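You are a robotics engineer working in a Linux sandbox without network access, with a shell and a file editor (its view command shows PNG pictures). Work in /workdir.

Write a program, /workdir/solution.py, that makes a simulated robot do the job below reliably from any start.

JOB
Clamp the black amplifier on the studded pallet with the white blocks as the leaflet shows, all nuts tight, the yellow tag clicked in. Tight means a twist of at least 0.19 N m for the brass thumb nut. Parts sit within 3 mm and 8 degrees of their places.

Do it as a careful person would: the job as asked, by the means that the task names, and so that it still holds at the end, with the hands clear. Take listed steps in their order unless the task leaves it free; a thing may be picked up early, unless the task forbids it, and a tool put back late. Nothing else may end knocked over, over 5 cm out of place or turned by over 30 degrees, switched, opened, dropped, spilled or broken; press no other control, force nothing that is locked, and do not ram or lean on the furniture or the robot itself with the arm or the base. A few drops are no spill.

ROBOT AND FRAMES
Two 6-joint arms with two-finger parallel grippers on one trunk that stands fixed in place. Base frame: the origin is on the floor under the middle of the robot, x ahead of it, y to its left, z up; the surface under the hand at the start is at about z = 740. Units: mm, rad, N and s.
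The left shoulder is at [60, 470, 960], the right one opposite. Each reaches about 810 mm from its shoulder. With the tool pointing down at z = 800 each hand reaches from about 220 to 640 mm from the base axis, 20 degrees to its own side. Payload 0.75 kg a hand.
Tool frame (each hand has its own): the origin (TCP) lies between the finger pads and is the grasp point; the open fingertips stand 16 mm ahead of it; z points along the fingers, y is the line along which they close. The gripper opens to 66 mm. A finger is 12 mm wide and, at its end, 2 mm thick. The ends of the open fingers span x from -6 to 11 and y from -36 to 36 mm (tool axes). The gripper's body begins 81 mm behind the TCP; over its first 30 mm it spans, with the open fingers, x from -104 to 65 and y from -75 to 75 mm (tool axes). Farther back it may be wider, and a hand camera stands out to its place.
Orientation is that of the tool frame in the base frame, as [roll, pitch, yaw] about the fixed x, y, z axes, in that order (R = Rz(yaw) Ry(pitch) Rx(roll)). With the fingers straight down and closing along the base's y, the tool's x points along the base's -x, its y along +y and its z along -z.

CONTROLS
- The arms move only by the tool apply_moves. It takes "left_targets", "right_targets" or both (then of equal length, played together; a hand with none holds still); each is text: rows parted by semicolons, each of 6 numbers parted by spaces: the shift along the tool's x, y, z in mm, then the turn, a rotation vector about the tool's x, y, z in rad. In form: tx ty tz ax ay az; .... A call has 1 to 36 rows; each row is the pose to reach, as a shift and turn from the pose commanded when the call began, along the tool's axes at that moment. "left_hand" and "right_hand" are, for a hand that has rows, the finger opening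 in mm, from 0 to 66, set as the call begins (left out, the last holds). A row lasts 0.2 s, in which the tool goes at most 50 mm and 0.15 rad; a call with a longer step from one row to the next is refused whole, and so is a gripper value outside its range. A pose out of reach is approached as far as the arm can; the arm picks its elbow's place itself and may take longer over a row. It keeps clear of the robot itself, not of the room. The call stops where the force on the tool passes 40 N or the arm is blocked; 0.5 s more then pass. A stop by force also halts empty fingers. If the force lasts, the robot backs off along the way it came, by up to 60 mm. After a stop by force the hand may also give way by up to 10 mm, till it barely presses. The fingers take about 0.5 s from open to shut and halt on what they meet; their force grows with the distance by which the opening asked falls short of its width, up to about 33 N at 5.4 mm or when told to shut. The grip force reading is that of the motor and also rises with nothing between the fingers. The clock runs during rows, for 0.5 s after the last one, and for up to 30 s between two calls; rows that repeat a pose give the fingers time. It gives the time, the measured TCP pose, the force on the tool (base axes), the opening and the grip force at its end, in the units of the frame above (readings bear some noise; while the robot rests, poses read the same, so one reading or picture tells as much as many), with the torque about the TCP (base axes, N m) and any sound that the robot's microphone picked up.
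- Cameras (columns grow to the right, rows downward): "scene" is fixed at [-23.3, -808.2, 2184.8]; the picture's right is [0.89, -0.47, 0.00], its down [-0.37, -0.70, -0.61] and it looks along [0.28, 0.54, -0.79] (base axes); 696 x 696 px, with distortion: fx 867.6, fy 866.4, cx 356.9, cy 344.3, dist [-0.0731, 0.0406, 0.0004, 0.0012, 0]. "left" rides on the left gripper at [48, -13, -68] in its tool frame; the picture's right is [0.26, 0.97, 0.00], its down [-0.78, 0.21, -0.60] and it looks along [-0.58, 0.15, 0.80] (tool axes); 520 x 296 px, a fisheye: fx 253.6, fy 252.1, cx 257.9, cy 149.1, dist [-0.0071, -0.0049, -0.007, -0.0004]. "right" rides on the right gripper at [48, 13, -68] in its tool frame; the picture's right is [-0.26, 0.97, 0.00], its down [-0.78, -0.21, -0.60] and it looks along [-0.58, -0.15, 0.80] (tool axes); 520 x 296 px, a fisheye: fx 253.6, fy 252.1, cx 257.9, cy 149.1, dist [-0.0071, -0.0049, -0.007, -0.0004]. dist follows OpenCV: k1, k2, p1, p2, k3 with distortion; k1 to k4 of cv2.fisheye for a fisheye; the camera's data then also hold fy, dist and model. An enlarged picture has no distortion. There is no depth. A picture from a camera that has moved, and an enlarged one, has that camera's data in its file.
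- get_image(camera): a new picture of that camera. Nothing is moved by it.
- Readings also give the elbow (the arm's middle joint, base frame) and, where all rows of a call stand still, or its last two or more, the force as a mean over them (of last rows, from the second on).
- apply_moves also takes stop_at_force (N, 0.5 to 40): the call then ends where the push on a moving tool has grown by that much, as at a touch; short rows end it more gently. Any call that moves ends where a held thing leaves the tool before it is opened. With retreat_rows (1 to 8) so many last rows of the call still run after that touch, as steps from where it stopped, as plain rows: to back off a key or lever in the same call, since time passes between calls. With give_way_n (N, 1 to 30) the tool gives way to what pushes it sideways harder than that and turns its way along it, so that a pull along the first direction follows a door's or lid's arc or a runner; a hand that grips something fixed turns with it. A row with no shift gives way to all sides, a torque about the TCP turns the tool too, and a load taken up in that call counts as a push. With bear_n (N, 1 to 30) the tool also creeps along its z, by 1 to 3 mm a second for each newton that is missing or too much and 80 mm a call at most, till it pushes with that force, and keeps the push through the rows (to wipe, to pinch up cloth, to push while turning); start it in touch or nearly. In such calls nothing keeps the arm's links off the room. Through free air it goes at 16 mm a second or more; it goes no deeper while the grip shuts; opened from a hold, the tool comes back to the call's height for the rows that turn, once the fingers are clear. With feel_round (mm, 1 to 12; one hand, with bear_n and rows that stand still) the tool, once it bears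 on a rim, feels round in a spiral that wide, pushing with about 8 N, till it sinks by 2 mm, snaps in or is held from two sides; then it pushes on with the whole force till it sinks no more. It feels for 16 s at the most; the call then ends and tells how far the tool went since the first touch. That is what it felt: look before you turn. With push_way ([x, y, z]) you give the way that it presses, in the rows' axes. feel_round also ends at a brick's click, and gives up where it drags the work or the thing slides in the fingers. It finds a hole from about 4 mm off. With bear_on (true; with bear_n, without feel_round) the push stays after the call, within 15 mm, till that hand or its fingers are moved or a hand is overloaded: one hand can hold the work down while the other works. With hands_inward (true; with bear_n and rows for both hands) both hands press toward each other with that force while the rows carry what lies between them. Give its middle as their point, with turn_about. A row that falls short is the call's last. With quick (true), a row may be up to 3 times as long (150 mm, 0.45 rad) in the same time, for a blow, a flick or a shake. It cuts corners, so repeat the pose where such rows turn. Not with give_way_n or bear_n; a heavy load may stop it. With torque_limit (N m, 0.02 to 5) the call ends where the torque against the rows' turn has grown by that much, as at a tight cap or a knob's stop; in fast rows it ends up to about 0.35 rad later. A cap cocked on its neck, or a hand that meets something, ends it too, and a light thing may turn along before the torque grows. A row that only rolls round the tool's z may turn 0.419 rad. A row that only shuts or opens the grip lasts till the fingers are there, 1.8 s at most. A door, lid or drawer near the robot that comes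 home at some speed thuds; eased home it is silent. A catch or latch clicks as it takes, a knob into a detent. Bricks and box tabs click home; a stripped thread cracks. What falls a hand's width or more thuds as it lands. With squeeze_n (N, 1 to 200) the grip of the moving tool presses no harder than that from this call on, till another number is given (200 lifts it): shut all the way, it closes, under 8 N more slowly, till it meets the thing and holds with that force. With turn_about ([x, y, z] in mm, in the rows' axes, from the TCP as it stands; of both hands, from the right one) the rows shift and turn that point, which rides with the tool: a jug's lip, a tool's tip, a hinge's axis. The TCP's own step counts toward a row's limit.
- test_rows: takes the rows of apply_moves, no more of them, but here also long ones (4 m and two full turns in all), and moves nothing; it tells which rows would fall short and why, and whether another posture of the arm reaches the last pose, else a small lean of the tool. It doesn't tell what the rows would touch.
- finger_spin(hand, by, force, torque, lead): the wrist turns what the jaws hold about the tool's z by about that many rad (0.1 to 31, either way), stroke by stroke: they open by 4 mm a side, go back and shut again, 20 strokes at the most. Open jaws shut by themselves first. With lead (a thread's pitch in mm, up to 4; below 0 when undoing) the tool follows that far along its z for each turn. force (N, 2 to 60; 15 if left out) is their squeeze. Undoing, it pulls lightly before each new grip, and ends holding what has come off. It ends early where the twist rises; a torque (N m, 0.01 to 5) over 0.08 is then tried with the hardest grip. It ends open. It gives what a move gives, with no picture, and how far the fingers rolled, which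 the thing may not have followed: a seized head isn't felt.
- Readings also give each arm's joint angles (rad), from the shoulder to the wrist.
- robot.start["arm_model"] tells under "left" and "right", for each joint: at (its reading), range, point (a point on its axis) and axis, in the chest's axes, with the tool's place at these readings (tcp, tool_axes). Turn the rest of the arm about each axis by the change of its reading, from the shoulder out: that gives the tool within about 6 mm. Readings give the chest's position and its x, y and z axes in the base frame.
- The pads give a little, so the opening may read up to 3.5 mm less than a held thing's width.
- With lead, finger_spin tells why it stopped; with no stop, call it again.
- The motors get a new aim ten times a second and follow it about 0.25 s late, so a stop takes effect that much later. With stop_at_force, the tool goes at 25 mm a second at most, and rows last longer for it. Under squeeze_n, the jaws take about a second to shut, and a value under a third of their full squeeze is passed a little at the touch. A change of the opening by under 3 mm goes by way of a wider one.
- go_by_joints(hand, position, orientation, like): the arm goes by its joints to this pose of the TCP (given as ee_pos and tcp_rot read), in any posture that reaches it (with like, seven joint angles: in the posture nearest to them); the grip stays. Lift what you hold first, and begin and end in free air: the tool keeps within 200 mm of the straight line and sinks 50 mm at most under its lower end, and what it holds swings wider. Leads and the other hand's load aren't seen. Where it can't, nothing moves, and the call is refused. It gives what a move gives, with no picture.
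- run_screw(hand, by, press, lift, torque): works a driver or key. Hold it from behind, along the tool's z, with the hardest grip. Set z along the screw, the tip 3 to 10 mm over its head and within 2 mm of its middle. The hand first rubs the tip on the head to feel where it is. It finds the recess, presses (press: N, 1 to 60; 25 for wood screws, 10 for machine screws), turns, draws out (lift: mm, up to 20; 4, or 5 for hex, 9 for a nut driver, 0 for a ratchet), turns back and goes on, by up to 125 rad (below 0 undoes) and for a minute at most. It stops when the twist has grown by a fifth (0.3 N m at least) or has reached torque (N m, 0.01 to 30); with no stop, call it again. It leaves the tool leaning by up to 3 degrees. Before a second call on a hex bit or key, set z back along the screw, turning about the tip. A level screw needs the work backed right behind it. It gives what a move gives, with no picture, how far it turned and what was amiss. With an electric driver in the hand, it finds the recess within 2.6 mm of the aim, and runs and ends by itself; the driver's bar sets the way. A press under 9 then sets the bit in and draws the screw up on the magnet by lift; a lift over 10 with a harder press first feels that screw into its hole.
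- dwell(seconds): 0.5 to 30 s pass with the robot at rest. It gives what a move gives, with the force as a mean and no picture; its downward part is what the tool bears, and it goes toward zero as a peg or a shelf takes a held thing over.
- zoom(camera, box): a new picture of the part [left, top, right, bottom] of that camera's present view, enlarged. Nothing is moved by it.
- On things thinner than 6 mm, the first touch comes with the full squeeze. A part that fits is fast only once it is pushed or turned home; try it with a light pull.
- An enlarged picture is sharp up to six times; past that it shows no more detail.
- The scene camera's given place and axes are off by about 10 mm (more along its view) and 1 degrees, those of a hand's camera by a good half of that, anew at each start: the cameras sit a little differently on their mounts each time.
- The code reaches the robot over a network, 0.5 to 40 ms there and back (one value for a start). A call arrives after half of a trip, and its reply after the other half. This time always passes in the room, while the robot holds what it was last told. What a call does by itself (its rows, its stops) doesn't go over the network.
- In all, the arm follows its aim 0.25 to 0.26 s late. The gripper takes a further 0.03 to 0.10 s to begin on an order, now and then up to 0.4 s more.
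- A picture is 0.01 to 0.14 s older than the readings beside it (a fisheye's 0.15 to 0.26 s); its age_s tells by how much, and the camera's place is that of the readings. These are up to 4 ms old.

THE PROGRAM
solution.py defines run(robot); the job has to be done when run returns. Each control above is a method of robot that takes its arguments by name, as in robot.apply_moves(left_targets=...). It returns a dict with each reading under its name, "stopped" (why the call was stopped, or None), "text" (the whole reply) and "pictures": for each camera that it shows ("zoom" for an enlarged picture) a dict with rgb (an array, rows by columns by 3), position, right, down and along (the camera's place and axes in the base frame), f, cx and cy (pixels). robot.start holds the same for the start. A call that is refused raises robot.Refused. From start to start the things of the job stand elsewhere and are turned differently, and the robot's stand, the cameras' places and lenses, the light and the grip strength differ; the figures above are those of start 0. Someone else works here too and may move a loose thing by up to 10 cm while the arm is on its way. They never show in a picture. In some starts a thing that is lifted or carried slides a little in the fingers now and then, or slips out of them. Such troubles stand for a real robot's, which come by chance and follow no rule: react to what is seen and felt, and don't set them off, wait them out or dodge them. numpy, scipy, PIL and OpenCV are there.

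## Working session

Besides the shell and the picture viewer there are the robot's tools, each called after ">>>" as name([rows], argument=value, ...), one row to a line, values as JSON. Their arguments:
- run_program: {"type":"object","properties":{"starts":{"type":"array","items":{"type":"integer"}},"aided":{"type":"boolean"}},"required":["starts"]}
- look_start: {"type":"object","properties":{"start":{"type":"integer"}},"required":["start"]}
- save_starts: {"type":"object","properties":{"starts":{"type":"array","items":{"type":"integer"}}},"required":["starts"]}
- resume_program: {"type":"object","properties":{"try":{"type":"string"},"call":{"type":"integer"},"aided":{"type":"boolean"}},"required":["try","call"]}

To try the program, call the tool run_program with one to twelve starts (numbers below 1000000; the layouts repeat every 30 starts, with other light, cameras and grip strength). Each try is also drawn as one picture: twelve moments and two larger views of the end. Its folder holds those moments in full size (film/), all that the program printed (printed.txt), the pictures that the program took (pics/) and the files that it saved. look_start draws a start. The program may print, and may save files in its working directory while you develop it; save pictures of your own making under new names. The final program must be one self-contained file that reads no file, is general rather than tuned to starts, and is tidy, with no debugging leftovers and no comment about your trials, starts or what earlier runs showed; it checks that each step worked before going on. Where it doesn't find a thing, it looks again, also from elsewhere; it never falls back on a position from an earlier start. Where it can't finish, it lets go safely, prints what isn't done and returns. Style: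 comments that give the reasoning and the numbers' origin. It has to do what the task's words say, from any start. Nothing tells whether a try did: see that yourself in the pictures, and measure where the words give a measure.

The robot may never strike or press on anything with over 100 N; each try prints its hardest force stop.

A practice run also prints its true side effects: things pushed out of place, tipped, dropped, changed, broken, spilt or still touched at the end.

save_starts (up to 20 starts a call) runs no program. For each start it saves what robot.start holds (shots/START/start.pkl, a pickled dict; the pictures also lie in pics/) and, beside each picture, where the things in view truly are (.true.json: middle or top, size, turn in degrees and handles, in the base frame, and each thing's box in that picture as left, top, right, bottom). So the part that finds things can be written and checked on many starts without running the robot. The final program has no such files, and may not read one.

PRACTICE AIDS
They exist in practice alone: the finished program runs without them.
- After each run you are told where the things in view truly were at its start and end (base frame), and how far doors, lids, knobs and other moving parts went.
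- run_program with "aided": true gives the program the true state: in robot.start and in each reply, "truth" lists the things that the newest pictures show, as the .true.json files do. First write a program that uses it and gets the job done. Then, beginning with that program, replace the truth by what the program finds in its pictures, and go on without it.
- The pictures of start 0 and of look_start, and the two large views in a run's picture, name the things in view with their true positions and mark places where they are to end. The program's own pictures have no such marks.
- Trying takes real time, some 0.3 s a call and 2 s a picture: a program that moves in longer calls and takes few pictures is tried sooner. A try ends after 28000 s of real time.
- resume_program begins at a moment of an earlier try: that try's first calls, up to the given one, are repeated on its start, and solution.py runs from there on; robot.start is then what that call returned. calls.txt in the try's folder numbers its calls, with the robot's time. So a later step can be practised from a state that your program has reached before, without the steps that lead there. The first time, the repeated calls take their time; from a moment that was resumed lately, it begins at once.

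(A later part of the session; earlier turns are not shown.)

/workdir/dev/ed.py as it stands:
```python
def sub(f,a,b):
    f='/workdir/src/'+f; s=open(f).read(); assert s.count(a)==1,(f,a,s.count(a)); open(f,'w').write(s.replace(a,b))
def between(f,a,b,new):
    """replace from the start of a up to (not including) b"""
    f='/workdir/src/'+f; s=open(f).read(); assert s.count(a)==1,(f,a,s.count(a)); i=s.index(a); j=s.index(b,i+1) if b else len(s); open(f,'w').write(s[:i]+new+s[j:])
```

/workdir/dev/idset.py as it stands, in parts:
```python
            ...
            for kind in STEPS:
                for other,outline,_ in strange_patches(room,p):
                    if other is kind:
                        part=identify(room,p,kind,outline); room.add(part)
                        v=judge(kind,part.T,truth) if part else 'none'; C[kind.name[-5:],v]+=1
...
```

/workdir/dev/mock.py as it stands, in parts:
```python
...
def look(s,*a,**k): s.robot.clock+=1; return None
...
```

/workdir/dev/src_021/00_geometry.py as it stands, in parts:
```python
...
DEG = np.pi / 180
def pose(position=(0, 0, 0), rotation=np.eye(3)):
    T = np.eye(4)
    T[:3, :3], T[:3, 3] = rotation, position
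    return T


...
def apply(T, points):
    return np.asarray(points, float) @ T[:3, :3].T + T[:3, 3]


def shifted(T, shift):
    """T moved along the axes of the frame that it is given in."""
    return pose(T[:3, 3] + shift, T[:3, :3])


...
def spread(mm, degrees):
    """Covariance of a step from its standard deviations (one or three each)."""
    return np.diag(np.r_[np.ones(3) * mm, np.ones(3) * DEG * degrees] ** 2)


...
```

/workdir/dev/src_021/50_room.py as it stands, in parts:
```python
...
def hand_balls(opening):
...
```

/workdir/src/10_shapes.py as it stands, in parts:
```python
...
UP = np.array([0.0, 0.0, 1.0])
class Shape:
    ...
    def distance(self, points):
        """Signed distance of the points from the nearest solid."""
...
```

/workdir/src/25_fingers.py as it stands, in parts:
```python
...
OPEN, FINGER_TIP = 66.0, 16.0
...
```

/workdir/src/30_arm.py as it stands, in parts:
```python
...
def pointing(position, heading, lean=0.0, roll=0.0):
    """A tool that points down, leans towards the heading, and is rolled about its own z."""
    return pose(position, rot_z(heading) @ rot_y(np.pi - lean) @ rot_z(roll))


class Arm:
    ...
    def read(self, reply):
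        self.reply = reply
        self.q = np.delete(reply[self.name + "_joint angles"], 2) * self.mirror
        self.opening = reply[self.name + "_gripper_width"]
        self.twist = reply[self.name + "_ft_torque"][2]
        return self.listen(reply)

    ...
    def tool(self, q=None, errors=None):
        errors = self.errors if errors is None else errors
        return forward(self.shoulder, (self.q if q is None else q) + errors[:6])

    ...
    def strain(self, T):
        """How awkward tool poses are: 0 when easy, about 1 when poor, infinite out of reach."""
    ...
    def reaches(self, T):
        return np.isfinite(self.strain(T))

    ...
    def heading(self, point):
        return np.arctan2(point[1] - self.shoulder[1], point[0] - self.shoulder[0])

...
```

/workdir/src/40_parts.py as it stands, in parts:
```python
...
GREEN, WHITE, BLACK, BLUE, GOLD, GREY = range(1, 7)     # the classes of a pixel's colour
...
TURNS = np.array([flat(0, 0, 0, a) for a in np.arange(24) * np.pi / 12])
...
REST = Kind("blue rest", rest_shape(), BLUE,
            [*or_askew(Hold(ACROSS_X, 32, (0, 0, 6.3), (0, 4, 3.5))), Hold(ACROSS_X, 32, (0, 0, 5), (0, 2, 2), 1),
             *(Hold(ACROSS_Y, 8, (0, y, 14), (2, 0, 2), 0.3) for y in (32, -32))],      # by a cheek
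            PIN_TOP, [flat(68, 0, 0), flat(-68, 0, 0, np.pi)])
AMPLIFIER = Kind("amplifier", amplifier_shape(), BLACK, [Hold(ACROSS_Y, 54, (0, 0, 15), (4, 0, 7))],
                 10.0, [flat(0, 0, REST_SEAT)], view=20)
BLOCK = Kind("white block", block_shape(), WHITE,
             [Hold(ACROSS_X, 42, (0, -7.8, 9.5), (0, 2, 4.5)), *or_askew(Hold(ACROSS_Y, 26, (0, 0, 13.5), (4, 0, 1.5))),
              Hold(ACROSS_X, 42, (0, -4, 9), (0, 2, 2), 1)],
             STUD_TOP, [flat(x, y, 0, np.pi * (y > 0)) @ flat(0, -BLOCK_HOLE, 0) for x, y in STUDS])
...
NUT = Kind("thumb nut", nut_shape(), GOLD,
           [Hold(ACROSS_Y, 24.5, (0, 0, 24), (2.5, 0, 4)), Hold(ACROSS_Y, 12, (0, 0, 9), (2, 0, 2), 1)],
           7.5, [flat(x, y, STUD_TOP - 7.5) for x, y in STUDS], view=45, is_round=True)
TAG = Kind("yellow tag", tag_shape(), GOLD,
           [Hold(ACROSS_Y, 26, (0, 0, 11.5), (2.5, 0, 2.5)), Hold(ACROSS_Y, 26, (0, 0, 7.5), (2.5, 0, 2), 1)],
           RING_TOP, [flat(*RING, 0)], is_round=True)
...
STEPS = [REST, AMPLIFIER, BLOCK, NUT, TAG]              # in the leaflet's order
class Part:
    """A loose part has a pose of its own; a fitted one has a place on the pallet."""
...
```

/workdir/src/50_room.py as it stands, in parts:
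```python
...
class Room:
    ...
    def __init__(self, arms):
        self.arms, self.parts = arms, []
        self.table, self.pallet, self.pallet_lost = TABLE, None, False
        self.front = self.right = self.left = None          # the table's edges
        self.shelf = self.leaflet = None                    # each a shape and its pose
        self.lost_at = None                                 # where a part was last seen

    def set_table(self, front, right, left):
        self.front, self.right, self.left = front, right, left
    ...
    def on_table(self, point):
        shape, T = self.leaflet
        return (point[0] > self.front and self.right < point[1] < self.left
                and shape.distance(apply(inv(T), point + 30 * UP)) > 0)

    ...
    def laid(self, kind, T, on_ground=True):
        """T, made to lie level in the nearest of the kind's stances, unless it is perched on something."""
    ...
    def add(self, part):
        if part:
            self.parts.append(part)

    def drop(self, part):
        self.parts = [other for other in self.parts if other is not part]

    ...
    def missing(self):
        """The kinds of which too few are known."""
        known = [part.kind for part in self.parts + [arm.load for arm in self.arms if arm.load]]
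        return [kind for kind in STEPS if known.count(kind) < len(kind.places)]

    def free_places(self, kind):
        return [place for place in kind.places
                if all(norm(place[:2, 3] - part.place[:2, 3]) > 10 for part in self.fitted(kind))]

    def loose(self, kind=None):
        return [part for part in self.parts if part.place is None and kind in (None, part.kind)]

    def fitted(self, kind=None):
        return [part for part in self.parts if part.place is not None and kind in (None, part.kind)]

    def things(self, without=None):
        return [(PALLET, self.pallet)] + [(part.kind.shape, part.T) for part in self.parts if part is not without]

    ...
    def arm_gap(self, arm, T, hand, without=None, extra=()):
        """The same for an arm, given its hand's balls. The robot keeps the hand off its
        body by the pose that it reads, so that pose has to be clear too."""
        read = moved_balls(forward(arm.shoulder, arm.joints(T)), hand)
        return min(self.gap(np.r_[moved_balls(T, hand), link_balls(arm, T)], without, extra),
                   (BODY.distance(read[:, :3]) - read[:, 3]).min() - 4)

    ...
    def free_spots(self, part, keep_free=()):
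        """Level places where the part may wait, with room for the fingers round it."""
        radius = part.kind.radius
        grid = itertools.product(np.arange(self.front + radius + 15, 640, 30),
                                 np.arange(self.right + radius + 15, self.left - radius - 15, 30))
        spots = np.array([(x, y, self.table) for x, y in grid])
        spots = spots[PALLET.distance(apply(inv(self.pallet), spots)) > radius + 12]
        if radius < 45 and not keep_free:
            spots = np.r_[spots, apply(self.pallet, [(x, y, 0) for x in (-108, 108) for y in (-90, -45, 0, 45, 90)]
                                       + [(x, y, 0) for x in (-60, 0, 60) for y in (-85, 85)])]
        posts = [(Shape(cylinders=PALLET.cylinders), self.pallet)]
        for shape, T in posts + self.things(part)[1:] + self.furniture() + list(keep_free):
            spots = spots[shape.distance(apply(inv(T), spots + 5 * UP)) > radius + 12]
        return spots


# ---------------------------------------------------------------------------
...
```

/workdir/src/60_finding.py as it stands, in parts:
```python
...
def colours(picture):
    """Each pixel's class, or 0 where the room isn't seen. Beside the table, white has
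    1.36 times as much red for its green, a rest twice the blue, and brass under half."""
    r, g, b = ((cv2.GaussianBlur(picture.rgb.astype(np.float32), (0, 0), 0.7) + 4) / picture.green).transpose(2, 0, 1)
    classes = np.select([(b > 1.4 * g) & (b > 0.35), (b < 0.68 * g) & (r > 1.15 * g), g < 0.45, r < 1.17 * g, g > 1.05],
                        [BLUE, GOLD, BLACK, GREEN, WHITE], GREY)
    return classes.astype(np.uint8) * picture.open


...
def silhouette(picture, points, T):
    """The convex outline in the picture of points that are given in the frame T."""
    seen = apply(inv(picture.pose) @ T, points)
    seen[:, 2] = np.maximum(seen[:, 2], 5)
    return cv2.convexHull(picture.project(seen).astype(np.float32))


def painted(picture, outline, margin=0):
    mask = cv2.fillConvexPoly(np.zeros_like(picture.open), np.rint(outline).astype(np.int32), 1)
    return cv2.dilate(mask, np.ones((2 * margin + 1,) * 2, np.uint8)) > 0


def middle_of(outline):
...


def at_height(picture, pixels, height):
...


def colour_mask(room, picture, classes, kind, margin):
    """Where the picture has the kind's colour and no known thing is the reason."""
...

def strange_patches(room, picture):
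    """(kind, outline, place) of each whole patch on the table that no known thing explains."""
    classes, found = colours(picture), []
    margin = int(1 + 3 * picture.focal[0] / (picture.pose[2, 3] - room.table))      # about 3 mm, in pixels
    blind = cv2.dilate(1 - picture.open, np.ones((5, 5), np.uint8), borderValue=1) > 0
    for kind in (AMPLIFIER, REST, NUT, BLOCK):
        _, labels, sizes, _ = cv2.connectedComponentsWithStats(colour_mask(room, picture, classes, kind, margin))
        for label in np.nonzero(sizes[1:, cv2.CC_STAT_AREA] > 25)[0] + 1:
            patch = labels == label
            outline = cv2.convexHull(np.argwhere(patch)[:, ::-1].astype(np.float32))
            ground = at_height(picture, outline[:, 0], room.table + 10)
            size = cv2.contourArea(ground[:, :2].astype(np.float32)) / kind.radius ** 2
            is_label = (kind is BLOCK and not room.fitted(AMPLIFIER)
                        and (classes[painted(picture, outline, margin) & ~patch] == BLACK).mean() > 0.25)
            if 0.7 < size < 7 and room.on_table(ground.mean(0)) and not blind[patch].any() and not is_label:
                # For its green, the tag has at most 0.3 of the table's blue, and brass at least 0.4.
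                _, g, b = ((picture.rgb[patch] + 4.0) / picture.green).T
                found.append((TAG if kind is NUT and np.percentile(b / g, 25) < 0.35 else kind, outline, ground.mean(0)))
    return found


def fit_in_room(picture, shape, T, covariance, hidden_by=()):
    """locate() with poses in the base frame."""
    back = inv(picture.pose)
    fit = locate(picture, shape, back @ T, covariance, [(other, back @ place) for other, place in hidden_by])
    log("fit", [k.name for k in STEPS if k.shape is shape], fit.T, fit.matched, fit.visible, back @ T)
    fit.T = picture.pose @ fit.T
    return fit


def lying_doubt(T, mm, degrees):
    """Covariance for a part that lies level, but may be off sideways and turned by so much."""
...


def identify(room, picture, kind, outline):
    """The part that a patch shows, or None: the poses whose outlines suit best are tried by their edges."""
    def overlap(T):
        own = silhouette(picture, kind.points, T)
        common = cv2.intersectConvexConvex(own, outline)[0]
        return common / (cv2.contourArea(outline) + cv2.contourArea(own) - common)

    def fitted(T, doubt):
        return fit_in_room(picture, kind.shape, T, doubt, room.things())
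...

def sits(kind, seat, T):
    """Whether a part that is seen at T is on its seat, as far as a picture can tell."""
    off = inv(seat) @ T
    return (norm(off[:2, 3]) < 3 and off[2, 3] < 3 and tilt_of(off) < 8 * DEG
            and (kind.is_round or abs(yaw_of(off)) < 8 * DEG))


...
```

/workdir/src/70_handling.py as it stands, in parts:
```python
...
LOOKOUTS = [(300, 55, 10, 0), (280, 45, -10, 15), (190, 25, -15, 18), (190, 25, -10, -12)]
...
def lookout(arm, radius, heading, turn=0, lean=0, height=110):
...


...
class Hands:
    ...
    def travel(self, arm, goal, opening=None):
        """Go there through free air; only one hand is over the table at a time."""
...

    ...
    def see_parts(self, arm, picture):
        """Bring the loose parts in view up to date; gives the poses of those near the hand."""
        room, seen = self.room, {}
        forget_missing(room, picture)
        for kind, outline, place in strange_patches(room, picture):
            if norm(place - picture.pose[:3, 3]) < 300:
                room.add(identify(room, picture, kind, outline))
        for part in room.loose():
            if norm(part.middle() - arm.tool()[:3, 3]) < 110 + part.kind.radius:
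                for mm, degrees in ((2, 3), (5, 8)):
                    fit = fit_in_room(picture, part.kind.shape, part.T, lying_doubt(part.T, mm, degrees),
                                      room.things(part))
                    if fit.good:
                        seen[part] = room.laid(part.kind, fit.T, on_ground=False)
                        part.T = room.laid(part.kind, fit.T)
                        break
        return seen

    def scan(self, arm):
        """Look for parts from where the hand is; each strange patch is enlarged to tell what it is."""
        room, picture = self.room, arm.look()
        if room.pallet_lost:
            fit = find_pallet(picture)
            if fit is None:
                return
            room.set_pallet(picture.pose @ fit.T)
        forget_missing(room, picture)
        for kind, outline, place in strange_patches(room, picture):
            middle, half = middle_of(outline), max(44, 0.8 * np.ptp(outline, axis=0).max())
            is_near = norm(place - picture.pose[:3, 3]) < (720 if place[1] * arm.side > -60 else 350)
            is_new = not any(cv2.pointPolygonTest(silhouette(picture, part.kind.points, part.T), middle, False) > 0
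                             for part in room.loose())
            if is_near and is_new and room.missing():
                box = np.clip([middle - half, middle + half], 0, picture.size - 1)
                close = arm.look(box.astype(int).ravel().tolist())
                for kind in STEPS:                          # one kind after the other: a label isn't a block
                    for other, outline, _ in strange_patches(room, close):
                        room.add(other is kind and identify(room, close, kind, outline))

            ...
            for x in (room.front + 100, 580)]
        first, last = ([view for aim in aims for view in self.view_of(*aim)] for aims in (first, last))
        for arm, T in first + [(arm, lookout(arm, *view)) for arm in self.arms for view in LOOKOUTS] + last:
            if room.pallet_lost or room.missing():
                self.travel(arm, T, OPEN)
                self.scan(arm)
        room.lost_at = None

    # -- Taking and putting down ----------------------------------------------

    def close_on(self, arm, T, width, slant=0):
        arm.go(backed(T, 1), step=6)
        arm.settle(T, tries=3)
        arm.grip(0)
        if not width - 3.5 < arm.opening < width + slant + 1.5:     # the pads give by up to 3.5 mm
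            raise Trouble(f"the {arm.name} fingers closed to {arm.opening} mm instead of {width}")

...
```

View /workdir/dev/a.png

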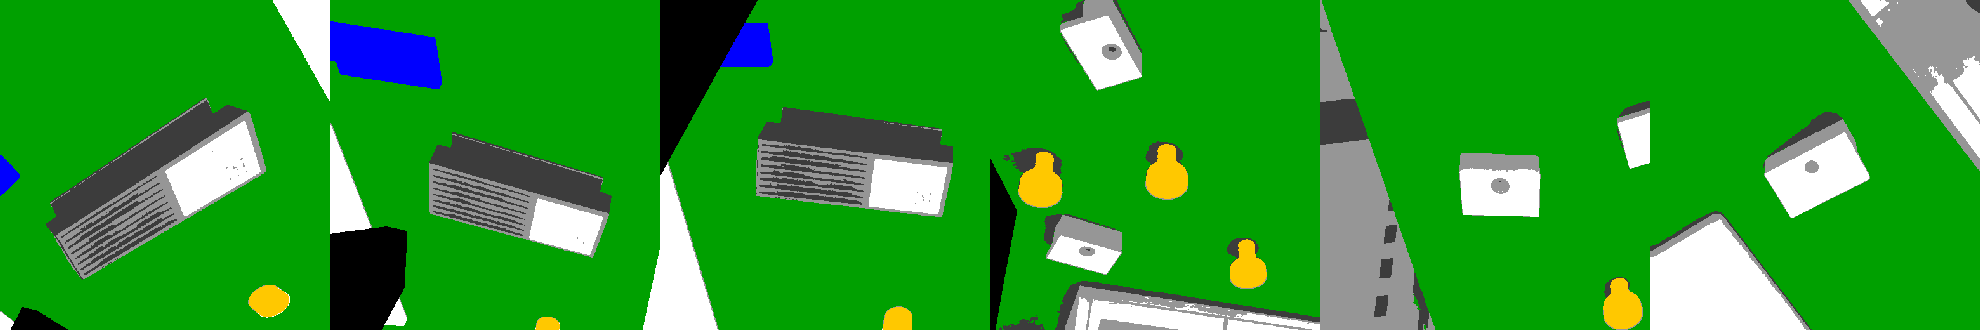

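```bash
cd /workdir/dev; for s in 112 109 99 115 106 100; do python an2.py 027_start$s | grep ' block ' | grep -E 'felt|cam|pressed' | sed 's/<load/<L/g' | cut -c1-620; done
```

```text
#9 t=536 c258 p74 block l [408, 212]>[340, -24] ln0   <L 0.75 [0, 0, 0, 1, -1, 0]> entry=32.6(-1.3,0.9) pressed=32.3(-1.1,0.5) {[0.4, -1.0, -0.1]} felt=32.5(-1.8,1.7) <L 0.75 [0, 0, 0, 0, 0, 0]> entry=31.9(-0.1,0.2) pressed=32.8(-0.2,0.5) {[0.2, 0.0, -0.1]} felt=32.1(-0.6,0.4) <L 0.75 [0, 0, 0, 0, 0, 0]> entry=31.5(-0.6,-0.5) pressed=31.5(1.3,-1.5) {[-1.3, -0.5, -31.2]} felt=-0.7(2.9,-0.8) FIT[-0.4, 0.6, -0.4]1d 0.93
#11 t=685 c330 p84 block r [429, -185]>[337, 64] ln8   <L 0.99 [0, 0, 0, 0, 0, 0]> entry=32.1(2.0,1.4) pressed=32.1(2.3,2.0) {[0.6, 1.2, -19.9]} felt=12.0(1.2,1.0) home=-0.4(1.3,1.3) FIT[0.4, 0.2, -0.5]0d 0.98
#13 t=772 c377 p92 block l [273, -73]>[419, 65] ln8   <L 0.8 [-4, -2, 6, -1, 0, 0]> entry=33.6(-2.1,2.4) pressed=33.5(-2.3,2.2) {[-2.2, 0.7, -0.1]} felt=33.6(-0.6,1.5) <L 0.81 [0, 0, 0, 0, 0, -1]> entry=33.9(-0.5,0.9) pressed=33.9(-0.5,0.9) {[-1.3, 2.0, -32.0]} felt=1.5(1.0,-1.5) home=1.7(0.4,0.0) FIT[-0.2, 0.4, 1.4]1d 0.93
#11 t=657 c310 p89 block l [302, 108]>[323, -35] ln8   <L 1.0 [1, 0, 1, -2, 0, 0]> entry=33.0(-1.7,1.1) pressed=33.7(-1.3,0.6) {[-2.3, 2.3, -31.8]} felt=1.5(1.7,-1.7) home=0.7(1.6,-0.5) FIT[0.3, 0.3, 0.1]1d 0.99
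#13 t=766 c358 p97 block r [281, 37]>[319, -117] ln0   <L 0.88 [-1, 1, 1, 3, 0, 0]> entry=31.7(-2.1,-1.9) pressed=31.7(-2.1,-1.9) {[-1.5, -2.8, -31.1]} felt=1.0(-0.3,1.1) FIT[0.2, -0.4, -0.6]1d 0.95
#15 t=732 c362 p99 block l [318, -70]>[366, 161] ln8   <L 0.99 [0, 0, 2, -2, 0, 0]> entry=33.7(-1.7,1.6) pressed=33.7(-1.5,1.7) {[-1.7, 1.8, -31.8]} felt=1.7(0.7,-0.1) home=1.1(-0.3,0.3) FIT[0.6, 0.7, 0.3]1d 0.92
#6 t=408 c192 p64 block r [543, -366]>[428, -58] ln0   route(-6) <L 0.96 [-1, 1, 1, 1, 0, 0]> entry=31.8(-1.0,-0.3) pressed=26.4(0.7,1.5) home=-0.0(-0.5,0.1) FIT[0.4, -0.6, -0.2]1d 0.97
#9 t=539 c257 p76 block r [435, -214]>[340, 28] ln8   <L 1.0 [-2, -1, 1, -1, 0, -1]> entry=25.7(-0.2,-0.5) home=12.8(-0.6,-1.5) cam=1.4(0.0,-1.1) FIT[-0.7, 0.8, 0.7]1d 0.91
#11 t=628 c302 p84 block l [345, 174]>[428, 27] ln0   <L 0.97 [1, 1, 0, 1, 0, 0]> entry=31.4(-0.3,1.1) pressed=26.4(0.7,-0.6) home=0.2(-0.4,-0.1) FIT[-0.5, -0.2, -0.2]1d 0.94
#16 t=758 c370 p112 block l [344, -87]>[371, 160] ln8   <L 0.93 [-2, 0, 3, -1, 0, 1]> entry=26.4(0.7,-0.4) home=2.2(-0.2,0.2) pressed home=2.0(0.3,0.7) FIT[0.3, 0.9, 0.8]2d 0.91
#18 t=856 c418 p120 block l [346, -86]>[366, 77] ln8   <L 0.93 [0, 0, 4, -1, -1, -1]> entry=27.6(0.9,0.9) home=13.1(0.4,1.6) cam=2.5(0.3,1.0) pressed home=2.4(0.9,1.0) FIT[-0.4, -0.1, 1.0]2d 0.91
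```

```bash
cd /workdir/dev; cat > /tmp/e.py <<'EOF'
from ed import *
# ---- colours
between('60_finding.py','    classes = np.select([(b > 1.4 * g)','    return classes.astype','''    # The exposure changes from picture to picture, so lightness is taken beside the table in this one.
    table = g[(r < 1.17 * g) & (b < 1.2 * g) & (g > 0.5) & (picture.open > 0)]
    light = g / (np.clip(np.median(table), 0.85, 1.5) if len(table) > 0.05 * g.size else 1)
    classes = np.select([(b > 1.4 * g) & (b > 0.35), (b < 0.68 * g) & (r > 1.15 * g), light < 0.38, r < 1.17 * g,
                         light < 0.55, light > 1.05], [BLUE, GOLD, BLACK, GREEN, BLACK, WHITE], GREY)
''')
between('60_finding.py','def strange_patches(room, picture):','def fit_in_room(','''Patch = collections.namedtuple("Patch", "kind outline place is_whole")


def strange_patches(room, picture):
    """The patches on the table that no known thing explains."""
    classes, found = colours(picture), []
    margin = int(1 + 3 * picture.focal[0] / (picture.pose[2, 3] - room.table))      # about 3 mm, in pixels
    blind = cv2.dilate(1 - picture.open, np.ones((5, 5), np.uint8), borderValue=1) > 0
    for kind in (AMPLIFIER, REST, NUT, BLOCK):
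        _, labels, sizes, _ = cv2.connectedComponentsWithStats(colour_mask(room, picture, classes, kind, margin))
        for label in np.nonzero(sizes[1:, cv2.CC_STAT_AREA] > 25)[0] + 1:
            patch = labels == label
            outline = cv2.convexHull(np.argwhere(patch)[:, ::-1].astype(np.float32))
            ground = at_height(picture, outline[:, 0], room.table + 10)
            size = cv2.contourArea(ground[:, :2].astype(np.float32)) / kind.radius ** 2
            is_label = (kind is BLOCK and not room.fitted(AMPLIFIER)
                        and (classes[painted(picture, outline, margin) & ~patch] == BLACK).mean() > 0.25)
            if 0.4 < size < 9 and room.on_table(ground.mean(0)) and not is_label:
                # For its green, the tag has at most 0.3 of the table's blue, and brass at least 0.4.
                _, g, b = ((picture.rgb[patch] + 4.0) / picture.green).T
                found.append(Patch(TAG if kind is NUT and np.percentile(b / g, 25) < 0.35 else kind, outline,
                                   ground.mean(0), size > 0.7 and not blind[patch].any()))
    return found


''')
between('60_finding.py','def identify(room, picture, kind, outline):','def sits(','''def overlap(picture, patch, T):
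    """How well a part at T and the patch cover each other, from 0 to 1."""
    own = silhouette(picture, patch.kind.points, T)
    common = cv2.intersectConvexConvex(own, patch.outline)[0]
    return common / (cv2.contourArea(patch.outline) + cv2.contourArea(own) - common)


def patch_fits(room, picture, patch):
    """Fits to the edges from those poses, in each stance, whose outlines suit the patch best."""
    kind, fits, suits = patch.kind, [], functools.partial(overlap, picture, patch)
    for height in (60, 25, 12):                             # on the amplifier, the pallet or the table
        seen = at_height(picture, middle_of(patch.outline), room.table + height)
        if room.ground(seen) > seen[2] - 16:
            break
    for stance in kind.stances:
        poses = [shifted(turn @ stance, (*seen[:2], room.ground(seen)))
                 for turn in (TURNS[:1] if kind.is_round and abs(stance[2, 2]) > 0.99 else TURNS)]
        for _ in range(2):
            poses = [shifted(T, seen - at_height(picture, middle_of(silhouette(picture, kind.points, T)), seen[2]))
                     for T in poses]
        # A face in the shade isn't in the patch, which puts its middle off by some mm.
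        fits += [fit_in_room(picture, kind.shape, T, lying_doubt(T, mm, 6), room.things())
                 for T in sorted(poses, key=suits)[-6:] if suits(T) > 0.35
                 for mm in ((2, 5) if stance[2, 2] > 0.99 else (3,))]
    return sorted(fits, key=lambda fit: fit.merit)


def halves(patch):
    """A patch cut across its length, in case it shows two parts that touch."""
    points = patch.outline[:, 0]
    points = np.concatenate(np.linspace(points, np.roll(points, 1, axis=0), 8))
    along = (points - middle_of(patch.outline)) @ np.linalg.svd(points - points.mean(0))[2][0]
    return [patch._replace(outline=cv2.convexHull(points[side * along > 0].astype(np.float32))) for side in (1, -1)]


def identify(room, picture, patch):
    """The part that a patch shows, or None."""
    kind = patch.kind
    for place in room.free_places(kind):                    # it may have fallen into its place
        seat = room.pallet @ place
        if overlap(picture, patch, seat) > 0.4:
            fit = fit_in_room(picture, kind.shape, seat, spread((1, 1, 2), (1, 1, 3)), room.things())
            if fit.sure and sits(kind, seat, fit.T):
                return Part(kind, seat, place)
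    fits = patch_fits(room, picture, patch)
    if not (fits and fits[-1].sure) and kind in room.missing():         # it may touch or lean on something
        others = [fit for half in halves(patch) for fit in patch_fits(room, picture, half)[-2:]]
        others += [fit_in_room(picture, kind.shape, fit.T, spread(4, 12), room.things()) for fit in fits[-4:] + others]
        fits = sorted(fits + [fit for fit in others if fit.sure], key=lambda fit: fit.merit)
    return Part(kind, room.laid(kind, fits[-1].T)) if fits and fits[-1].good else None


def refit(room, picture, part):
    """A known part's fit near where it was; if that leaves doubt, it is also fitted as if it were new."""
    fits = []
    for mm, degrees in ((2, 3), (5, 8)):
        fits.append(fit_in_room(picture, part.kind.shape, part.T, lying_doubt(part.T, mm, degrees), room.things(part)))
        if fits[-1].share > 0.85 or fits[-1].visible < 26:
            return fits[-1]
    room.drop(part)
    for patch in strange_patches(room, picture):
        if patch.kind is part.kind and patch.is_whole and norm(patch.place - part.middle()) < part.kind.radius:
            fits += [fit for fit in patch_fits(room, picture, patch) if fit.sure and fit.share > fits[0].share + 0.08]
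    room.add(part)
    return max(fits, key=lambda fit: fit.merit)


''')
between('70_handling.py','        for kind, outline, place in strange_patches(room, picture):\n            if norm(place','    def scan(self','''        for patch in strange_patches(room, picture):
            if patch.is_whole and norm(patch.place - picture.pose[:3, 3]) < 300:
                room.add(identify(room, picture, patch))
        for part in room.loose():
            if norm(part.middle() - arm.tool()[:3, 3]) < 110 + part.kind.radius:
                fit = refit(room, picture, part)
                if fit.good:
                    seen[part] = room.laid(part.kind, fit.T, on_ground=False)
                    part.T = room.laid(part.kind, fit.T)
        return seen

''')
between('70_handling.py','''        for kind, outline, place in strange_patches(room, picture):
            middle, half''','    # -- Taking and putting down','''        for patch in strange_patches(room, picture):
            room.glimpses.append(patch)
            middle, half = middle_of(patch.outline), max(44, 0.8 * np.ptp(patch.outline, axis=0).max())
            is_near = norm(patch.place - picture.pose[:3, 3]) < (720 if patch.place[1] * arm.side > -60 else 350)
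            is_new = not any(cv2.pointPolygonTest(silhouette(picture, part.kind.points, part.T), middle, False) > 0
                             for part in room.loose())
            if patch.is_whole and is_near and is_new and room.missing():
                box = np.clip([middle - half, middle + half], 0, picture.size - 1)
                close = arm.look(box.astype(int).ravel().tolist())
                for kind in STEPS:                          # one kind after the other: a label isn't a block
                    for other in strange_patches(room, close):
                        if other.kind is kind and other.is_whole:
                            room.add(identify(room, close, other))

    def view_of(self, point, distance, roll):
        """The arm and the pose, if there are any, that show a point just ahead of the open fingers."""
        # The camera stands 48 mm beside and 68 mm behind the TCP; the point is 26 degrees off the tool's z.
        stand = pose(((distance + 68) * np.tan(26 * DEG) - 48, 0, -distance))
        views = [(arm, pointing(point, arm.heading(point), lean, roll) @ stand)
                 for arm, lean in itertools.product(self.arms, (-0.25, 0, 0.3, 0.6))]
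        return sorted(((arm, T) for arm, T in views
                       if arm.reaches(T) and self.room.arm_gap(arm, T, hand_balls(OPEN)) > 6),
                      key=lambda view: view[0].strain(view[1]))[:1]

    def search_views(self):
        """Where a thing was last seen, the table from afar, whatever was glimpsed, then all of it closely."""
        room = self.room
        for roll in (0, 2.4) * (room.lost_at is not None):
            yield from self.view_of((*room.lost_at[:2], room.table), 170, roll)
        for arm, view in itertools.product(self.arms, LOOKOUTS):
            yield arm, lookout(arm, *view)
        for roll in (0, 1.6, -1.6):
            for place in room.unexplained()[:4]:
                yield from self.view_of(place, 120, roll)
        for roll in (1.4, -1.4):
            yield from self.view_of(room.pallet[:3, 3], 170, roll)
        for y, x in itertools.product(np.linspace(room.right + 90, room.left - 90, 5), (room.front + 100, 580)):
            yield from self.view_of((x, y, room.table), 190, 0)

    def search(self):
        """Look about till nothing is missing."""
        room = self.room
        room.glimpses = []
        for arm, T in self.search_views():
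            if not room.pallet_lost and not room.missing():
                break
            self.travel(arm, T, OPEN)
            self.scan(arm)
        room.lost_at = None

''')
sub('50_room.py','''        self.lost_at = None                                 # where a part was last seen
''','''        self.lost_at = None                                 # where a part was last seen
        self.glimpses = []                                  # the strange patches of the last search
''')
sub('50_room.py','''    def free_places(self, kind):''','''    def unexplained(self):
        """Where something of a missing part's colour was glimpsed."""
        colours, places = [kind.colour for kind in self.missing()], []
        for patch in self.glimpses:
            known = places + [part.middle() for part in self.parts if part.kind.colour == patch.kind.colour]
            if patch.kind.colour in colours and all(norm(patch.place - other) > 12 + patch.kind.radius for other in known):
                places.append(patch.place)
        return places

    def free_places(self, kind):''')
sub('50_room.py','''            spots = spots[shape.distance(apply(inv(T), spots + 5 * UP)) > radius + 12]
''','''            spots = spots[shape.distance(apply(inv(T), spots + 5 * UP)) > radius + 12]
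        for place in self.unexplained():
            spots = spots[norm(spots - place, axis=1) > radius + 55]
''')
EOF
PYTHONPATH=. python /tmp/e.py
python - <<'EOF'
s=open('idset.py').read()
s=s.replace("for other,outline,_ in strange_patches(room,p):\n                    if other is kind:\n                        part=identify(room,p,kind,outline)","for o in strange_patches(room,p):\n                    if o.kind is kind and o.is_whole:\n                        part=identify(room,p,o)")
open('idset.py','w').write(s)
EOF
A=$(cd ../runs; ls -d 027_*); B=$(cd ../runs; ls -d 023_*); time (timeout 550 python idset.py $A > /tmp/a.txt 2>&1 & timeout 550 python idset.py $B > /tmp/b.txt 2>&1; wait); cat /tmp/a.txt /tmp/b.txt | cut -c1-1500
```

```text
[((' rest', 'ok'), 25), (('b nut', 'none'), 4), (('b nut', 'ok'), 71), (('block', 'none'), 3), (('block', 'ok'), 61), (('ifier', 'ok'), 16), (('w tag', 'ok'), 17)]
[('027_start101', 35, 'b nut', 'none'), ('027_start101', 36, 'b nut', 'none'), ('027_start101', 37, 'block', 'none'), ('027_start101', 47, 'block', 'none'), ('027_start102', 59, 'b nut', 'none'), ('027_start106', 69, 'b nut', 'none'), ('027_start96', 39, 'block', 'none')]
[((' rest', 'ok'), 24), (('b nut', 'none'), 2), (('b nut', 'ok'), 67), (('block', 'none'), 2), (('block', 'ok'), 55), (('ifier', 'ok'), 12), (('w tag', 'ok'), 17)]
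[('023_start70', 39, 'block', 'none'), ('023_start71', 35, 'b nut', 'none'), ('023_start71', 36, 'b nut', 'none'), ('023_start79', 37, 'block', 'none')]
real	8m46.161s
user	16m25.120s
sys	0m3.597s
```

```bash
cd /workdir; ls; ls dev src; wc -l src/*.py
```

```text
dev
pics
runs
shots
solution.py
src
start0
dev:
a.png
an.py
an2.py
b.png
basic.py
build.sh
cad.py
cad_amplifier.png
cad_block.png
cad_nut.png
cad_pallet.py
cad_parts.py
cad_rest.png
cad_tag.png
cases.pkl
cases2.pkl
debug.py
e1.py
e2.py
e3.py
e4.py
e40.py
e41.py
e5.py
e6.py
e_common.py
ed.py
exp_drag.py
exp_torque.py
fuzz.py
idset.py
kin.py
lay.py
leaf.png
lib.py
m0.png
m12.png
m24.png
main.py
mk.py
mksn.py
mock.py
mont.py
names.py
pal.pkl
pl.py
r30.npy
rect.py
resume.py
room_of.py
scn.py
show.py
showlog.py
sim.py
sn.py
src_021
sv.py
t1.pkl
t1.py
t10.py
t11.py
t12.py
t13.py
t14.py
t15.py
t16.py
t17.py
t18.py
t19.py
t2.py
t20.py
t21.py
t22.py
t23.py
t3.py
t30.py
t31.py
t32.py
t33.py
t34.py
t35.py
t36.py
t37.py
t38.py
t39.py
t4.py
t40.py
t41.py
t42.py
t43.py
t44.py
t45.py
t5.py
t6.py
t7.py
t8.py
t9.py

src:
00_geometry.py
10_shapes.py
20_vision.py
25_fingers.py
30_arm.py
35_calibration.py
40_parts.py
50_room.py
55_route.py
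60_finding.py
70_handling.py
80_job.py
    94 src/00_geometry.py
   215 src/10_shapes.py
   194 src/20_vision.py
    82 src/25_fingers.py
   228 src/30_arm.py
    98 src/35_calibration.py
   103 src/40_parts.py
   259 src/50_room.py
    36 src/55_route.py
   253 src/60_finding.py
   453 src/70_handling.py
   191 src/80_job.py
  2206 total
```

```bash
cd /workdir; cat src/00_geometry.py src/10_shapes.py
```

```text
import collections
import functools
import itertools

import cv2
import numpy as np
from numpy.linalg import inv, norm
from scipy.spatial import ConvexHull
from scipy.spatial.transform import Rotation

# ---------------------------------------------------------------------------
# Rigid motions. Poses are 4 x 4 matrices; lengths are in mm, angles in rad.
# ---------------------------------------------------------------------------

DEG = np.pi / 180


def pose(position=(0, 0, 0), rotation=np.eye(3)):
    T = np.eye(4)
    T[:3, :3], T[:3, 3] = rotation, position
    return T


def rot_x(a):
    c, s = np.cos(a), np.sin(a)
    return np.array([[1, 0, 0], [0, c, -s], [0, s, c]])


def rot_y(a):
    c, s = np.cos(a), np.sin(a)
    return np.array([[c, 0, s], [0, 1, 0], [-s, 0, c]])


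def rot_z(a):
    c, s = np.cos(a), np.sin(a)
    return np.array([[c, -s, 0], [s, c, 0], [0, 0, 1]])


def flat(x, y, z, yaw=0.0):
    """The pose of something that stands level."""
    return pose((x, y, z), rot_z(yaw))


def yaw_of(T):
    return np.arctan2(T[1, 0], T[0, 0])


def tilt_of(T):
    return np.arccos(np.clip(T[2, 2], -1, 1))


def wrap(a):
    return (a + np.pi) % (2 * np.pi) - np.pi


def motion(step):
    """The pose made of a shift and a rotation vector (six numbers)."""
    return pose(step[:3], cv2.Rodrigues(np.array(step[3:], float))[0])


def step_of(T):
    """The inverse of motion()."""
    return np.r_[T[:3, 3], Rotation.from_matrix(T[:3, :3]).as_rotvec()]


def apply(T, points):
    return np.asarray(points, float) @ T[:3, :3].T + T[:3, 3]


def shifted(T, shift):
    """T moved along the axes of the frame that it is given in."""
    return pose(T[:3, 3] + shift, T[:3, :3])


def lifted(T, height):
    return shifted(T, (0, 0, height))


def adjoint(T):
    """Carries a small step from the frame T to the frame that T is given in."""
    R, p = T[:3, :3], T[:3, 3]
    return np.block([[R, np.cross(p, R.T).T], [np.zeros((3, 3)), R]])


def spread(mm, degrees):
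    """Covariance of a step from its standard deviations (one or three each)."""
    return np.diag(np.r_[np.ones(3) * mm, np.ones(3) * DEG * degrees] ** 2)


def carried(T, covariance):
    A = adjoint(T)
    return A @ covariance @ A.T


# ---------------------------------------------------------------------------
# Shapes: solids for sight lines and clearance, and edges for pose fitting.
# ---------------------------------------------------------------------------

LIGHT, YELLOW = 0, 1        # the two picture channels in which edges are sought
UP = np.array([0.0, 0.0, 1.0])


class Shape:
    """A union of boxes and upright cylinders, with marks on their top faces.

    outline is (channel, sign): how the thing differs from what lies behind it.
    """

    def __init__(self, boxes=(), cylinders=(), outline=(LIGHT, 1), pitch=2.0):
        self.boxes = np.array(boxes, float).reshape(-1, 2, 3)           # low, high corner
        self.cylinders = np.array(cylinders, float).reshape(-1, 5)      # x, y, r, low z, high z
        self.outline, self.pitch = outline, pitch
        # No point of it is farther from its origin than this.
        self.extent = max([norm(abs(box).max(0)) for box in self.boxes]
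                          + [np.hypot(np.hypot(x, y) + r, high) for x, y, r, _, high in self.cylinders])
        # A row: point, the normals of the two faces that meet there, mark, outline sign.
        self.samples = np.zeros((0, 11))
        self.sides = []

    def _add(self, points, first, second, mark, sign=None):
        rows = np.full((len(points), 11), float(self.outline[1] if sign is None else sign))
        rows[:, :3], rows[:, 3:6], rows[:, 6:9], rows[:, 9] = points, first, second, mark
        if not mark:
            # Where two solids join flush there is no edge to be seen.
            aside = 0.3 * (rows[:, 3:6] - rows[:, 6:9])
            rows = rows[(self.distance(points + aside) > 0.1) & (self.distance(points - aside) > 0.1)]
        self.samples = np.vstack([self.samples, rows])

    def line(self, a, b, first, second, mark=0):
        a, b = np.array(a, float), np.array(b, float)
        count = max(2, int(norm(b - a) / self.pitch))
        self._add(a + np.outer((np.arange(count) + 0.5) / count, b - a), first, second, mark)

    def circle(self, centre, radius, face=UP, mark=0, sign=None, arc=(0, 2 * np.pi)):
        """mark is 1 where the inside is lighter, -1 where it is darker, 2 where it may be either."""
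        count = max(12, int(radius * (arc[1] - arc[0]) / min(self.pitch, 3)))
        angle = arc[0] + (arc[1] - arc[0]) * (np.arange(count) + 0.5) / count
        outward = np.c_[np.cos(angle), np.sin(angle), 0 * angle]
        self._add(np.array(centre) + radius * outward, face, outward, mark, sign)

    def rectangle(self, x0, x1, y0, y1, z, mark, sides=(0, 1, 2, 3)):
        corners = [(x0, y0, z), (x1, y0, z), (x1, y1, z), (x0, y1, z), (x0, y0, z)]
        outward = [(0, -1, 0), (1, 0, 0), (0, 1, 0), (-1, 0, 0)]
        for i in sides:
            self.line(corners[i], corners[i + 1], UP, outward[i], mark)

    def box_edges(self, box, top_only=False):
        axes = np.eye(3)
        for (i, j, k), (s, t) in itertools.product([(2, 0, 1), (2, 1, 0), (0, 1, 2)],
                                                   itertools.product((0, 1), repeat=2)):
            if top_only and (i != 2 or s == 0):
                continue
            a = np.zeros(3)
            a[i], a[j], a[k] = box[s][i], box[t][j], box[0][k] + 0.8     # corners are rounded
            b = a.copy()
            b[k] = box[1][k] - 0.8
            self.line(a, b, axes[i] * (2 * s - 1), axes[j] * (2 * t - 1))

    def distance(self, points):
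        """Signed distance of the points from the nearest solid."""
        points = np.asarray(points, float)
        best = np.full(points.shape[:-1], 1e6)
        for low, high in self.boxes:
            d = np.maximum(low - points, points - high)
            best = np.minimum(best, norm(np.maximum(d, 0), axis=-1) + np.minimum(d.max(-1), 0))
        for x, y, r, low, high in self.cylinders:
            a = np.hypot(points[..., 0] - x, points[..., 1] - y) - r
            b = np.maximum(low - points[..., 2], points[..., 2] - high)
            best = np.minimum(best, np.hypot(np.maximum(a, 0), np.maximum(b, 0))
                              + np.minimum(np.maximum(a, b), 0))
        return best

    def hides(self, points, eye, grow=-0.15):
        """Which of the points lie behind a solid (grown by so much) as seen from eye."""
        ray = eye - points
        ray[abs(ray) < 1e-9] = 1e-9
        hidden = np.zeros(len(points), bool)
        for low, high in self.boxes:
            a, b = (low - grow - points) / ray, (high + grow - points) / ray
            hidden |= np.maximum(np.minimum(a, b).max(1), 0) < np.minimum(np.maximum(a, b).min(1), 1)
        length2 = (ray[:, :2] ** 2).sum(1)
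        for x, y, r, low, high in self.cylinders:
            off = points[:, :2] - (x, y)
            middle = -(off * ray[:, :2]).sum(1) / length2
            half = np.sqrt(np.maximum(middle ** 2 - ((off ** 2).sum(1) - (r + grow) ** 2) / length2, 0))
            a, b = (low - grow - points[:, 2]) / ray[:, 2], (high + grow - points[:, 2]) / ray[:, 2]
            hidden |= (np.maximum(np.maximum(middle - half, np.minimum(a, b)), 0)
                       < np.minimum(np.minimum(middle + half, np.maximum(a, b)), 1))
        return hidden

    def edges(self, eye):
        """Visible edge points: point, tangent, way to the telling side, channel, sign."""
        point, first, second, signs = np.split(self.samples, [3, 6, 9], axis=1)
        mark, sign = signs.T
        view = eye - point
        view /= norm(view, axis=1)[:, None]
        facing1, facing2 = (first * view).sum(1), (second * view).sum(1)
        front1, front2 = facing1 > 0, facing2 > 0
        crease = front1 & front2
        keep = np.where(mark != 0, facing1 > 0.15, np.where(crease, np.minimum(facing1, facing2) > 0.1, front1 | front2))
        inward = np.where(front1[:, None], -second, -first)
        channel = np.where((mark != 0) | crease, LIGHT, self.outline[0])
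        # Which side is the lighter one isn't known at a crease, nor where the thing lies before itself.
        before_itself = self.hides(point - 0.5 * inward, point - 300 * view)
        sign = np.where(mark != 0, np.where(abs(mark) == 1, mark, 0), np.where(crease | before_itself, 0, sign))
        rows = [np.c_[point, np.cross(first, second), inward, channel, sign][keep]]
        for x, y, r, low, high, side_channel, side_sign in self.sides:
            towards = eye[:2] - (x, y)
            heights = np.linspace(low, high, max(3, int((high - low) / min(self.pitch, 2))))
            for s in (1, -1):
                a = np.arctan2(towards[1], towards[0]) + s * np.arccos(min(1, r / norm(towards)))
                row = [x + r * np.cos(a), y + r * np.sin(a), 0, 0, 0, 1, -np.cos(a), -np.sin(a), 0,
                       side_channel, side_sign]
                rows.append(np.tile(row, (len(heights), 1)))
                rows[-1][:, 2] = heights
        rows = np.vstack(rows)
        return rows[~self.hides(rows[:, :3], eye)]


# All sizes below were measured in enlarged pictures of the things. A part's frame
# lies in the middle of its underside; the pallet's lies in the middle of its top
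# face, with x towards its tab.

PLATE = 12.0                                    # the pallet's top above the table
STUDS = [(x, y) for x in (42.0, -42.0) for y in (49.3, -49.3)]
STUD_TOP, PIN_TOP, RING_TOP = 32.0, 8.0, 6.0
PINS = [(x, y) for x in (66.0, -66.0) for y in (16.0, -16.0)]
RING = (108.0, -78.0)
BLOCK_HOLE, BLOCK_TOP, NUT_TOP, TAG_TOP = -5.55, 17.5, 28.2, 16.0
REST_SEAT, AMP_TOP = 8.35, 26.7
LABEL = [(x, y, AMP_TOP + 0.7) for x in (13.9, 70.6) for y in (-22.8, 22.8)]


def pallet_shape():
    shape = Shape([[(-140, -137, -PLATE), (140, 137, 0)], [(139, -13.8, -PLATE), (153.5, 18.1, 0)]],
                  [(x, y, 3, 0, STUD_TOP) for x, y in STUDS] + [(x, y, 3, 0, PIN_TOP) for x, y in PINS]
                  + [(*RING, 17, 0, RING_TOP)], pitch=5.0)
    for box in shape.boxes:
        shape.box_edges(box, top_only=True)
    shape.rectangle(-138, 150, 1.45, 2.95, 0, -1, sides=(0, 2))         # the scribed line
    for y in (117.5, -117.5):                                           # the hand slots
        shape.rectangle(-54, 50, y - 8.9, y + 8.9, 0, -1, sides=(0, 2))
        shape.rectangle(-59, 50, y - 4, y + 4, 0, -1, sides=(3,))
        shape.circle((50, y, 0), 8.9, mark=-1, arc=(-1.5, 1.5))
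    shape.circle((*RING, RING_TOP), 17, sign=-1)                        # the ring is grey
    shape.circle((*RING, 0.4), 17, face=-UP, sign=-1)
    shape.sides = [(x, y, 3, 3, STUD_TOP - 2, LIGHT, -1) for x, y in STUDS]
    return shape


def stud_shape():
    shape = Shape(cylinders=[(0, 0, 3, 0, STUD_TOP)])
    shape.circle((0, 0, STUD_TOP), 3)
    shape.circle((0, 0, 0), 3, face=-UP)
    return shape


def rest_shape():
    shape = Shape([[(-16, -36, 0), (16, 36, REST_SEAT)], [(7.9, -36, 0), (16, 36, 18.15)],
                   [(-1.6, -36, 0), (16, -27.9, 18.15)], [(-1.6, 27.9, 0), (16, 36, 18.15)]],
                  outline=(YELLOW, -1))
    for box in shape.boxes:
        shape.box_edges(box)
    for y, (z, face) in itertools.product((16, -16), ((REST_SEAT, UP), (0, -UP))):
        shape.circle((-2, y, z), 3.4, face, mark=2 if face[2] < 0 else -1)
    return shape


def amplifier_shape():
    shape = Shape([[(-75.2, -26.9, 0), (75.2, 26.9, AMP_TOP)], [(-64.4, -42.25, 0), (64.4, 42.25, 1.9)]],
                  outline=(LIGHT, -1), pitch=3.0)
    for box in shape.boxes:
        shape.box_edges(box)
    shape.rectangle(LABEL[0][0], LABEL[3][0], LABEL[0][1], *LABEL[3][1:], mark=1)
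    return shape


def block_shape():
    shape = Shape([[(-21.1, -13.1, 0), (21.1, 1, BLOCK_TOP)], [(-21.1, -13.1, 12.8), (21.1, 13.1, BLOCK_TOP)]],
                  outline=(LIGHT, 0), pitch=1.5)
    for box in shape.boxes:
        shape.box_edges(box)
    for z, face in ((BLOCK_TOP, UP), (0, -UP)):
        shape.circle((0, BLOCK_HOLE, z), 3.15, face, mark=-1)           # the bore
        shape.circle((0, BLOCK_HOLE, z), 5.1, face, mark=2)             # its shiny sleeve
    return shape


def nut_shape():
    shape = Shape(cylinders=[(0, 0, 12, 19.35, NUT_TOP), (0, 0, 5.9, 0, 20)], outline=(YELLOW, 1), pitch=1.5)
    shape.circle((0, 0, NUT_TOP), 12)
    shape.circle((0, 0, 19.35), 12, face=-UP)
    shape.circle((0, 0, 0), 5.9, face=-UP)
    shape.circle((0, 0, NUT_TOP), 3.07, mark=-1)
    shape.circle((0, 0, 0), 3.07, face=-UP, mark=-1)
    shape.sides = [(0, 0, 12, 20.5, 27, YELLOW, 1), (0, 0, 5.9, 1, 18.5, YELLOW, 1)]
    return shape


def tag_shape():
    shape = Shape(cylinders=[(0, 0, 13, 0.7, 15.3), (0, 0, 12.3, 0, TAG_TOP)], outline=(YELLOW, 1), pitch=1.5)
    shape.circle((0, 0, 15.4), 12.9)
    shape.circle((0, 0, 0.7), 13, face=-UP)
    shape.circle((0, 0, TAG_TOP), 7.5, mark=-1)                         # the printed ring
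    shape.circle((0, 0, TAG_TOP), 6.0, mark=1)
    shape.sides = [(0, 0, 13, 2, 14, YELLOW, 1)]
    return shape
```

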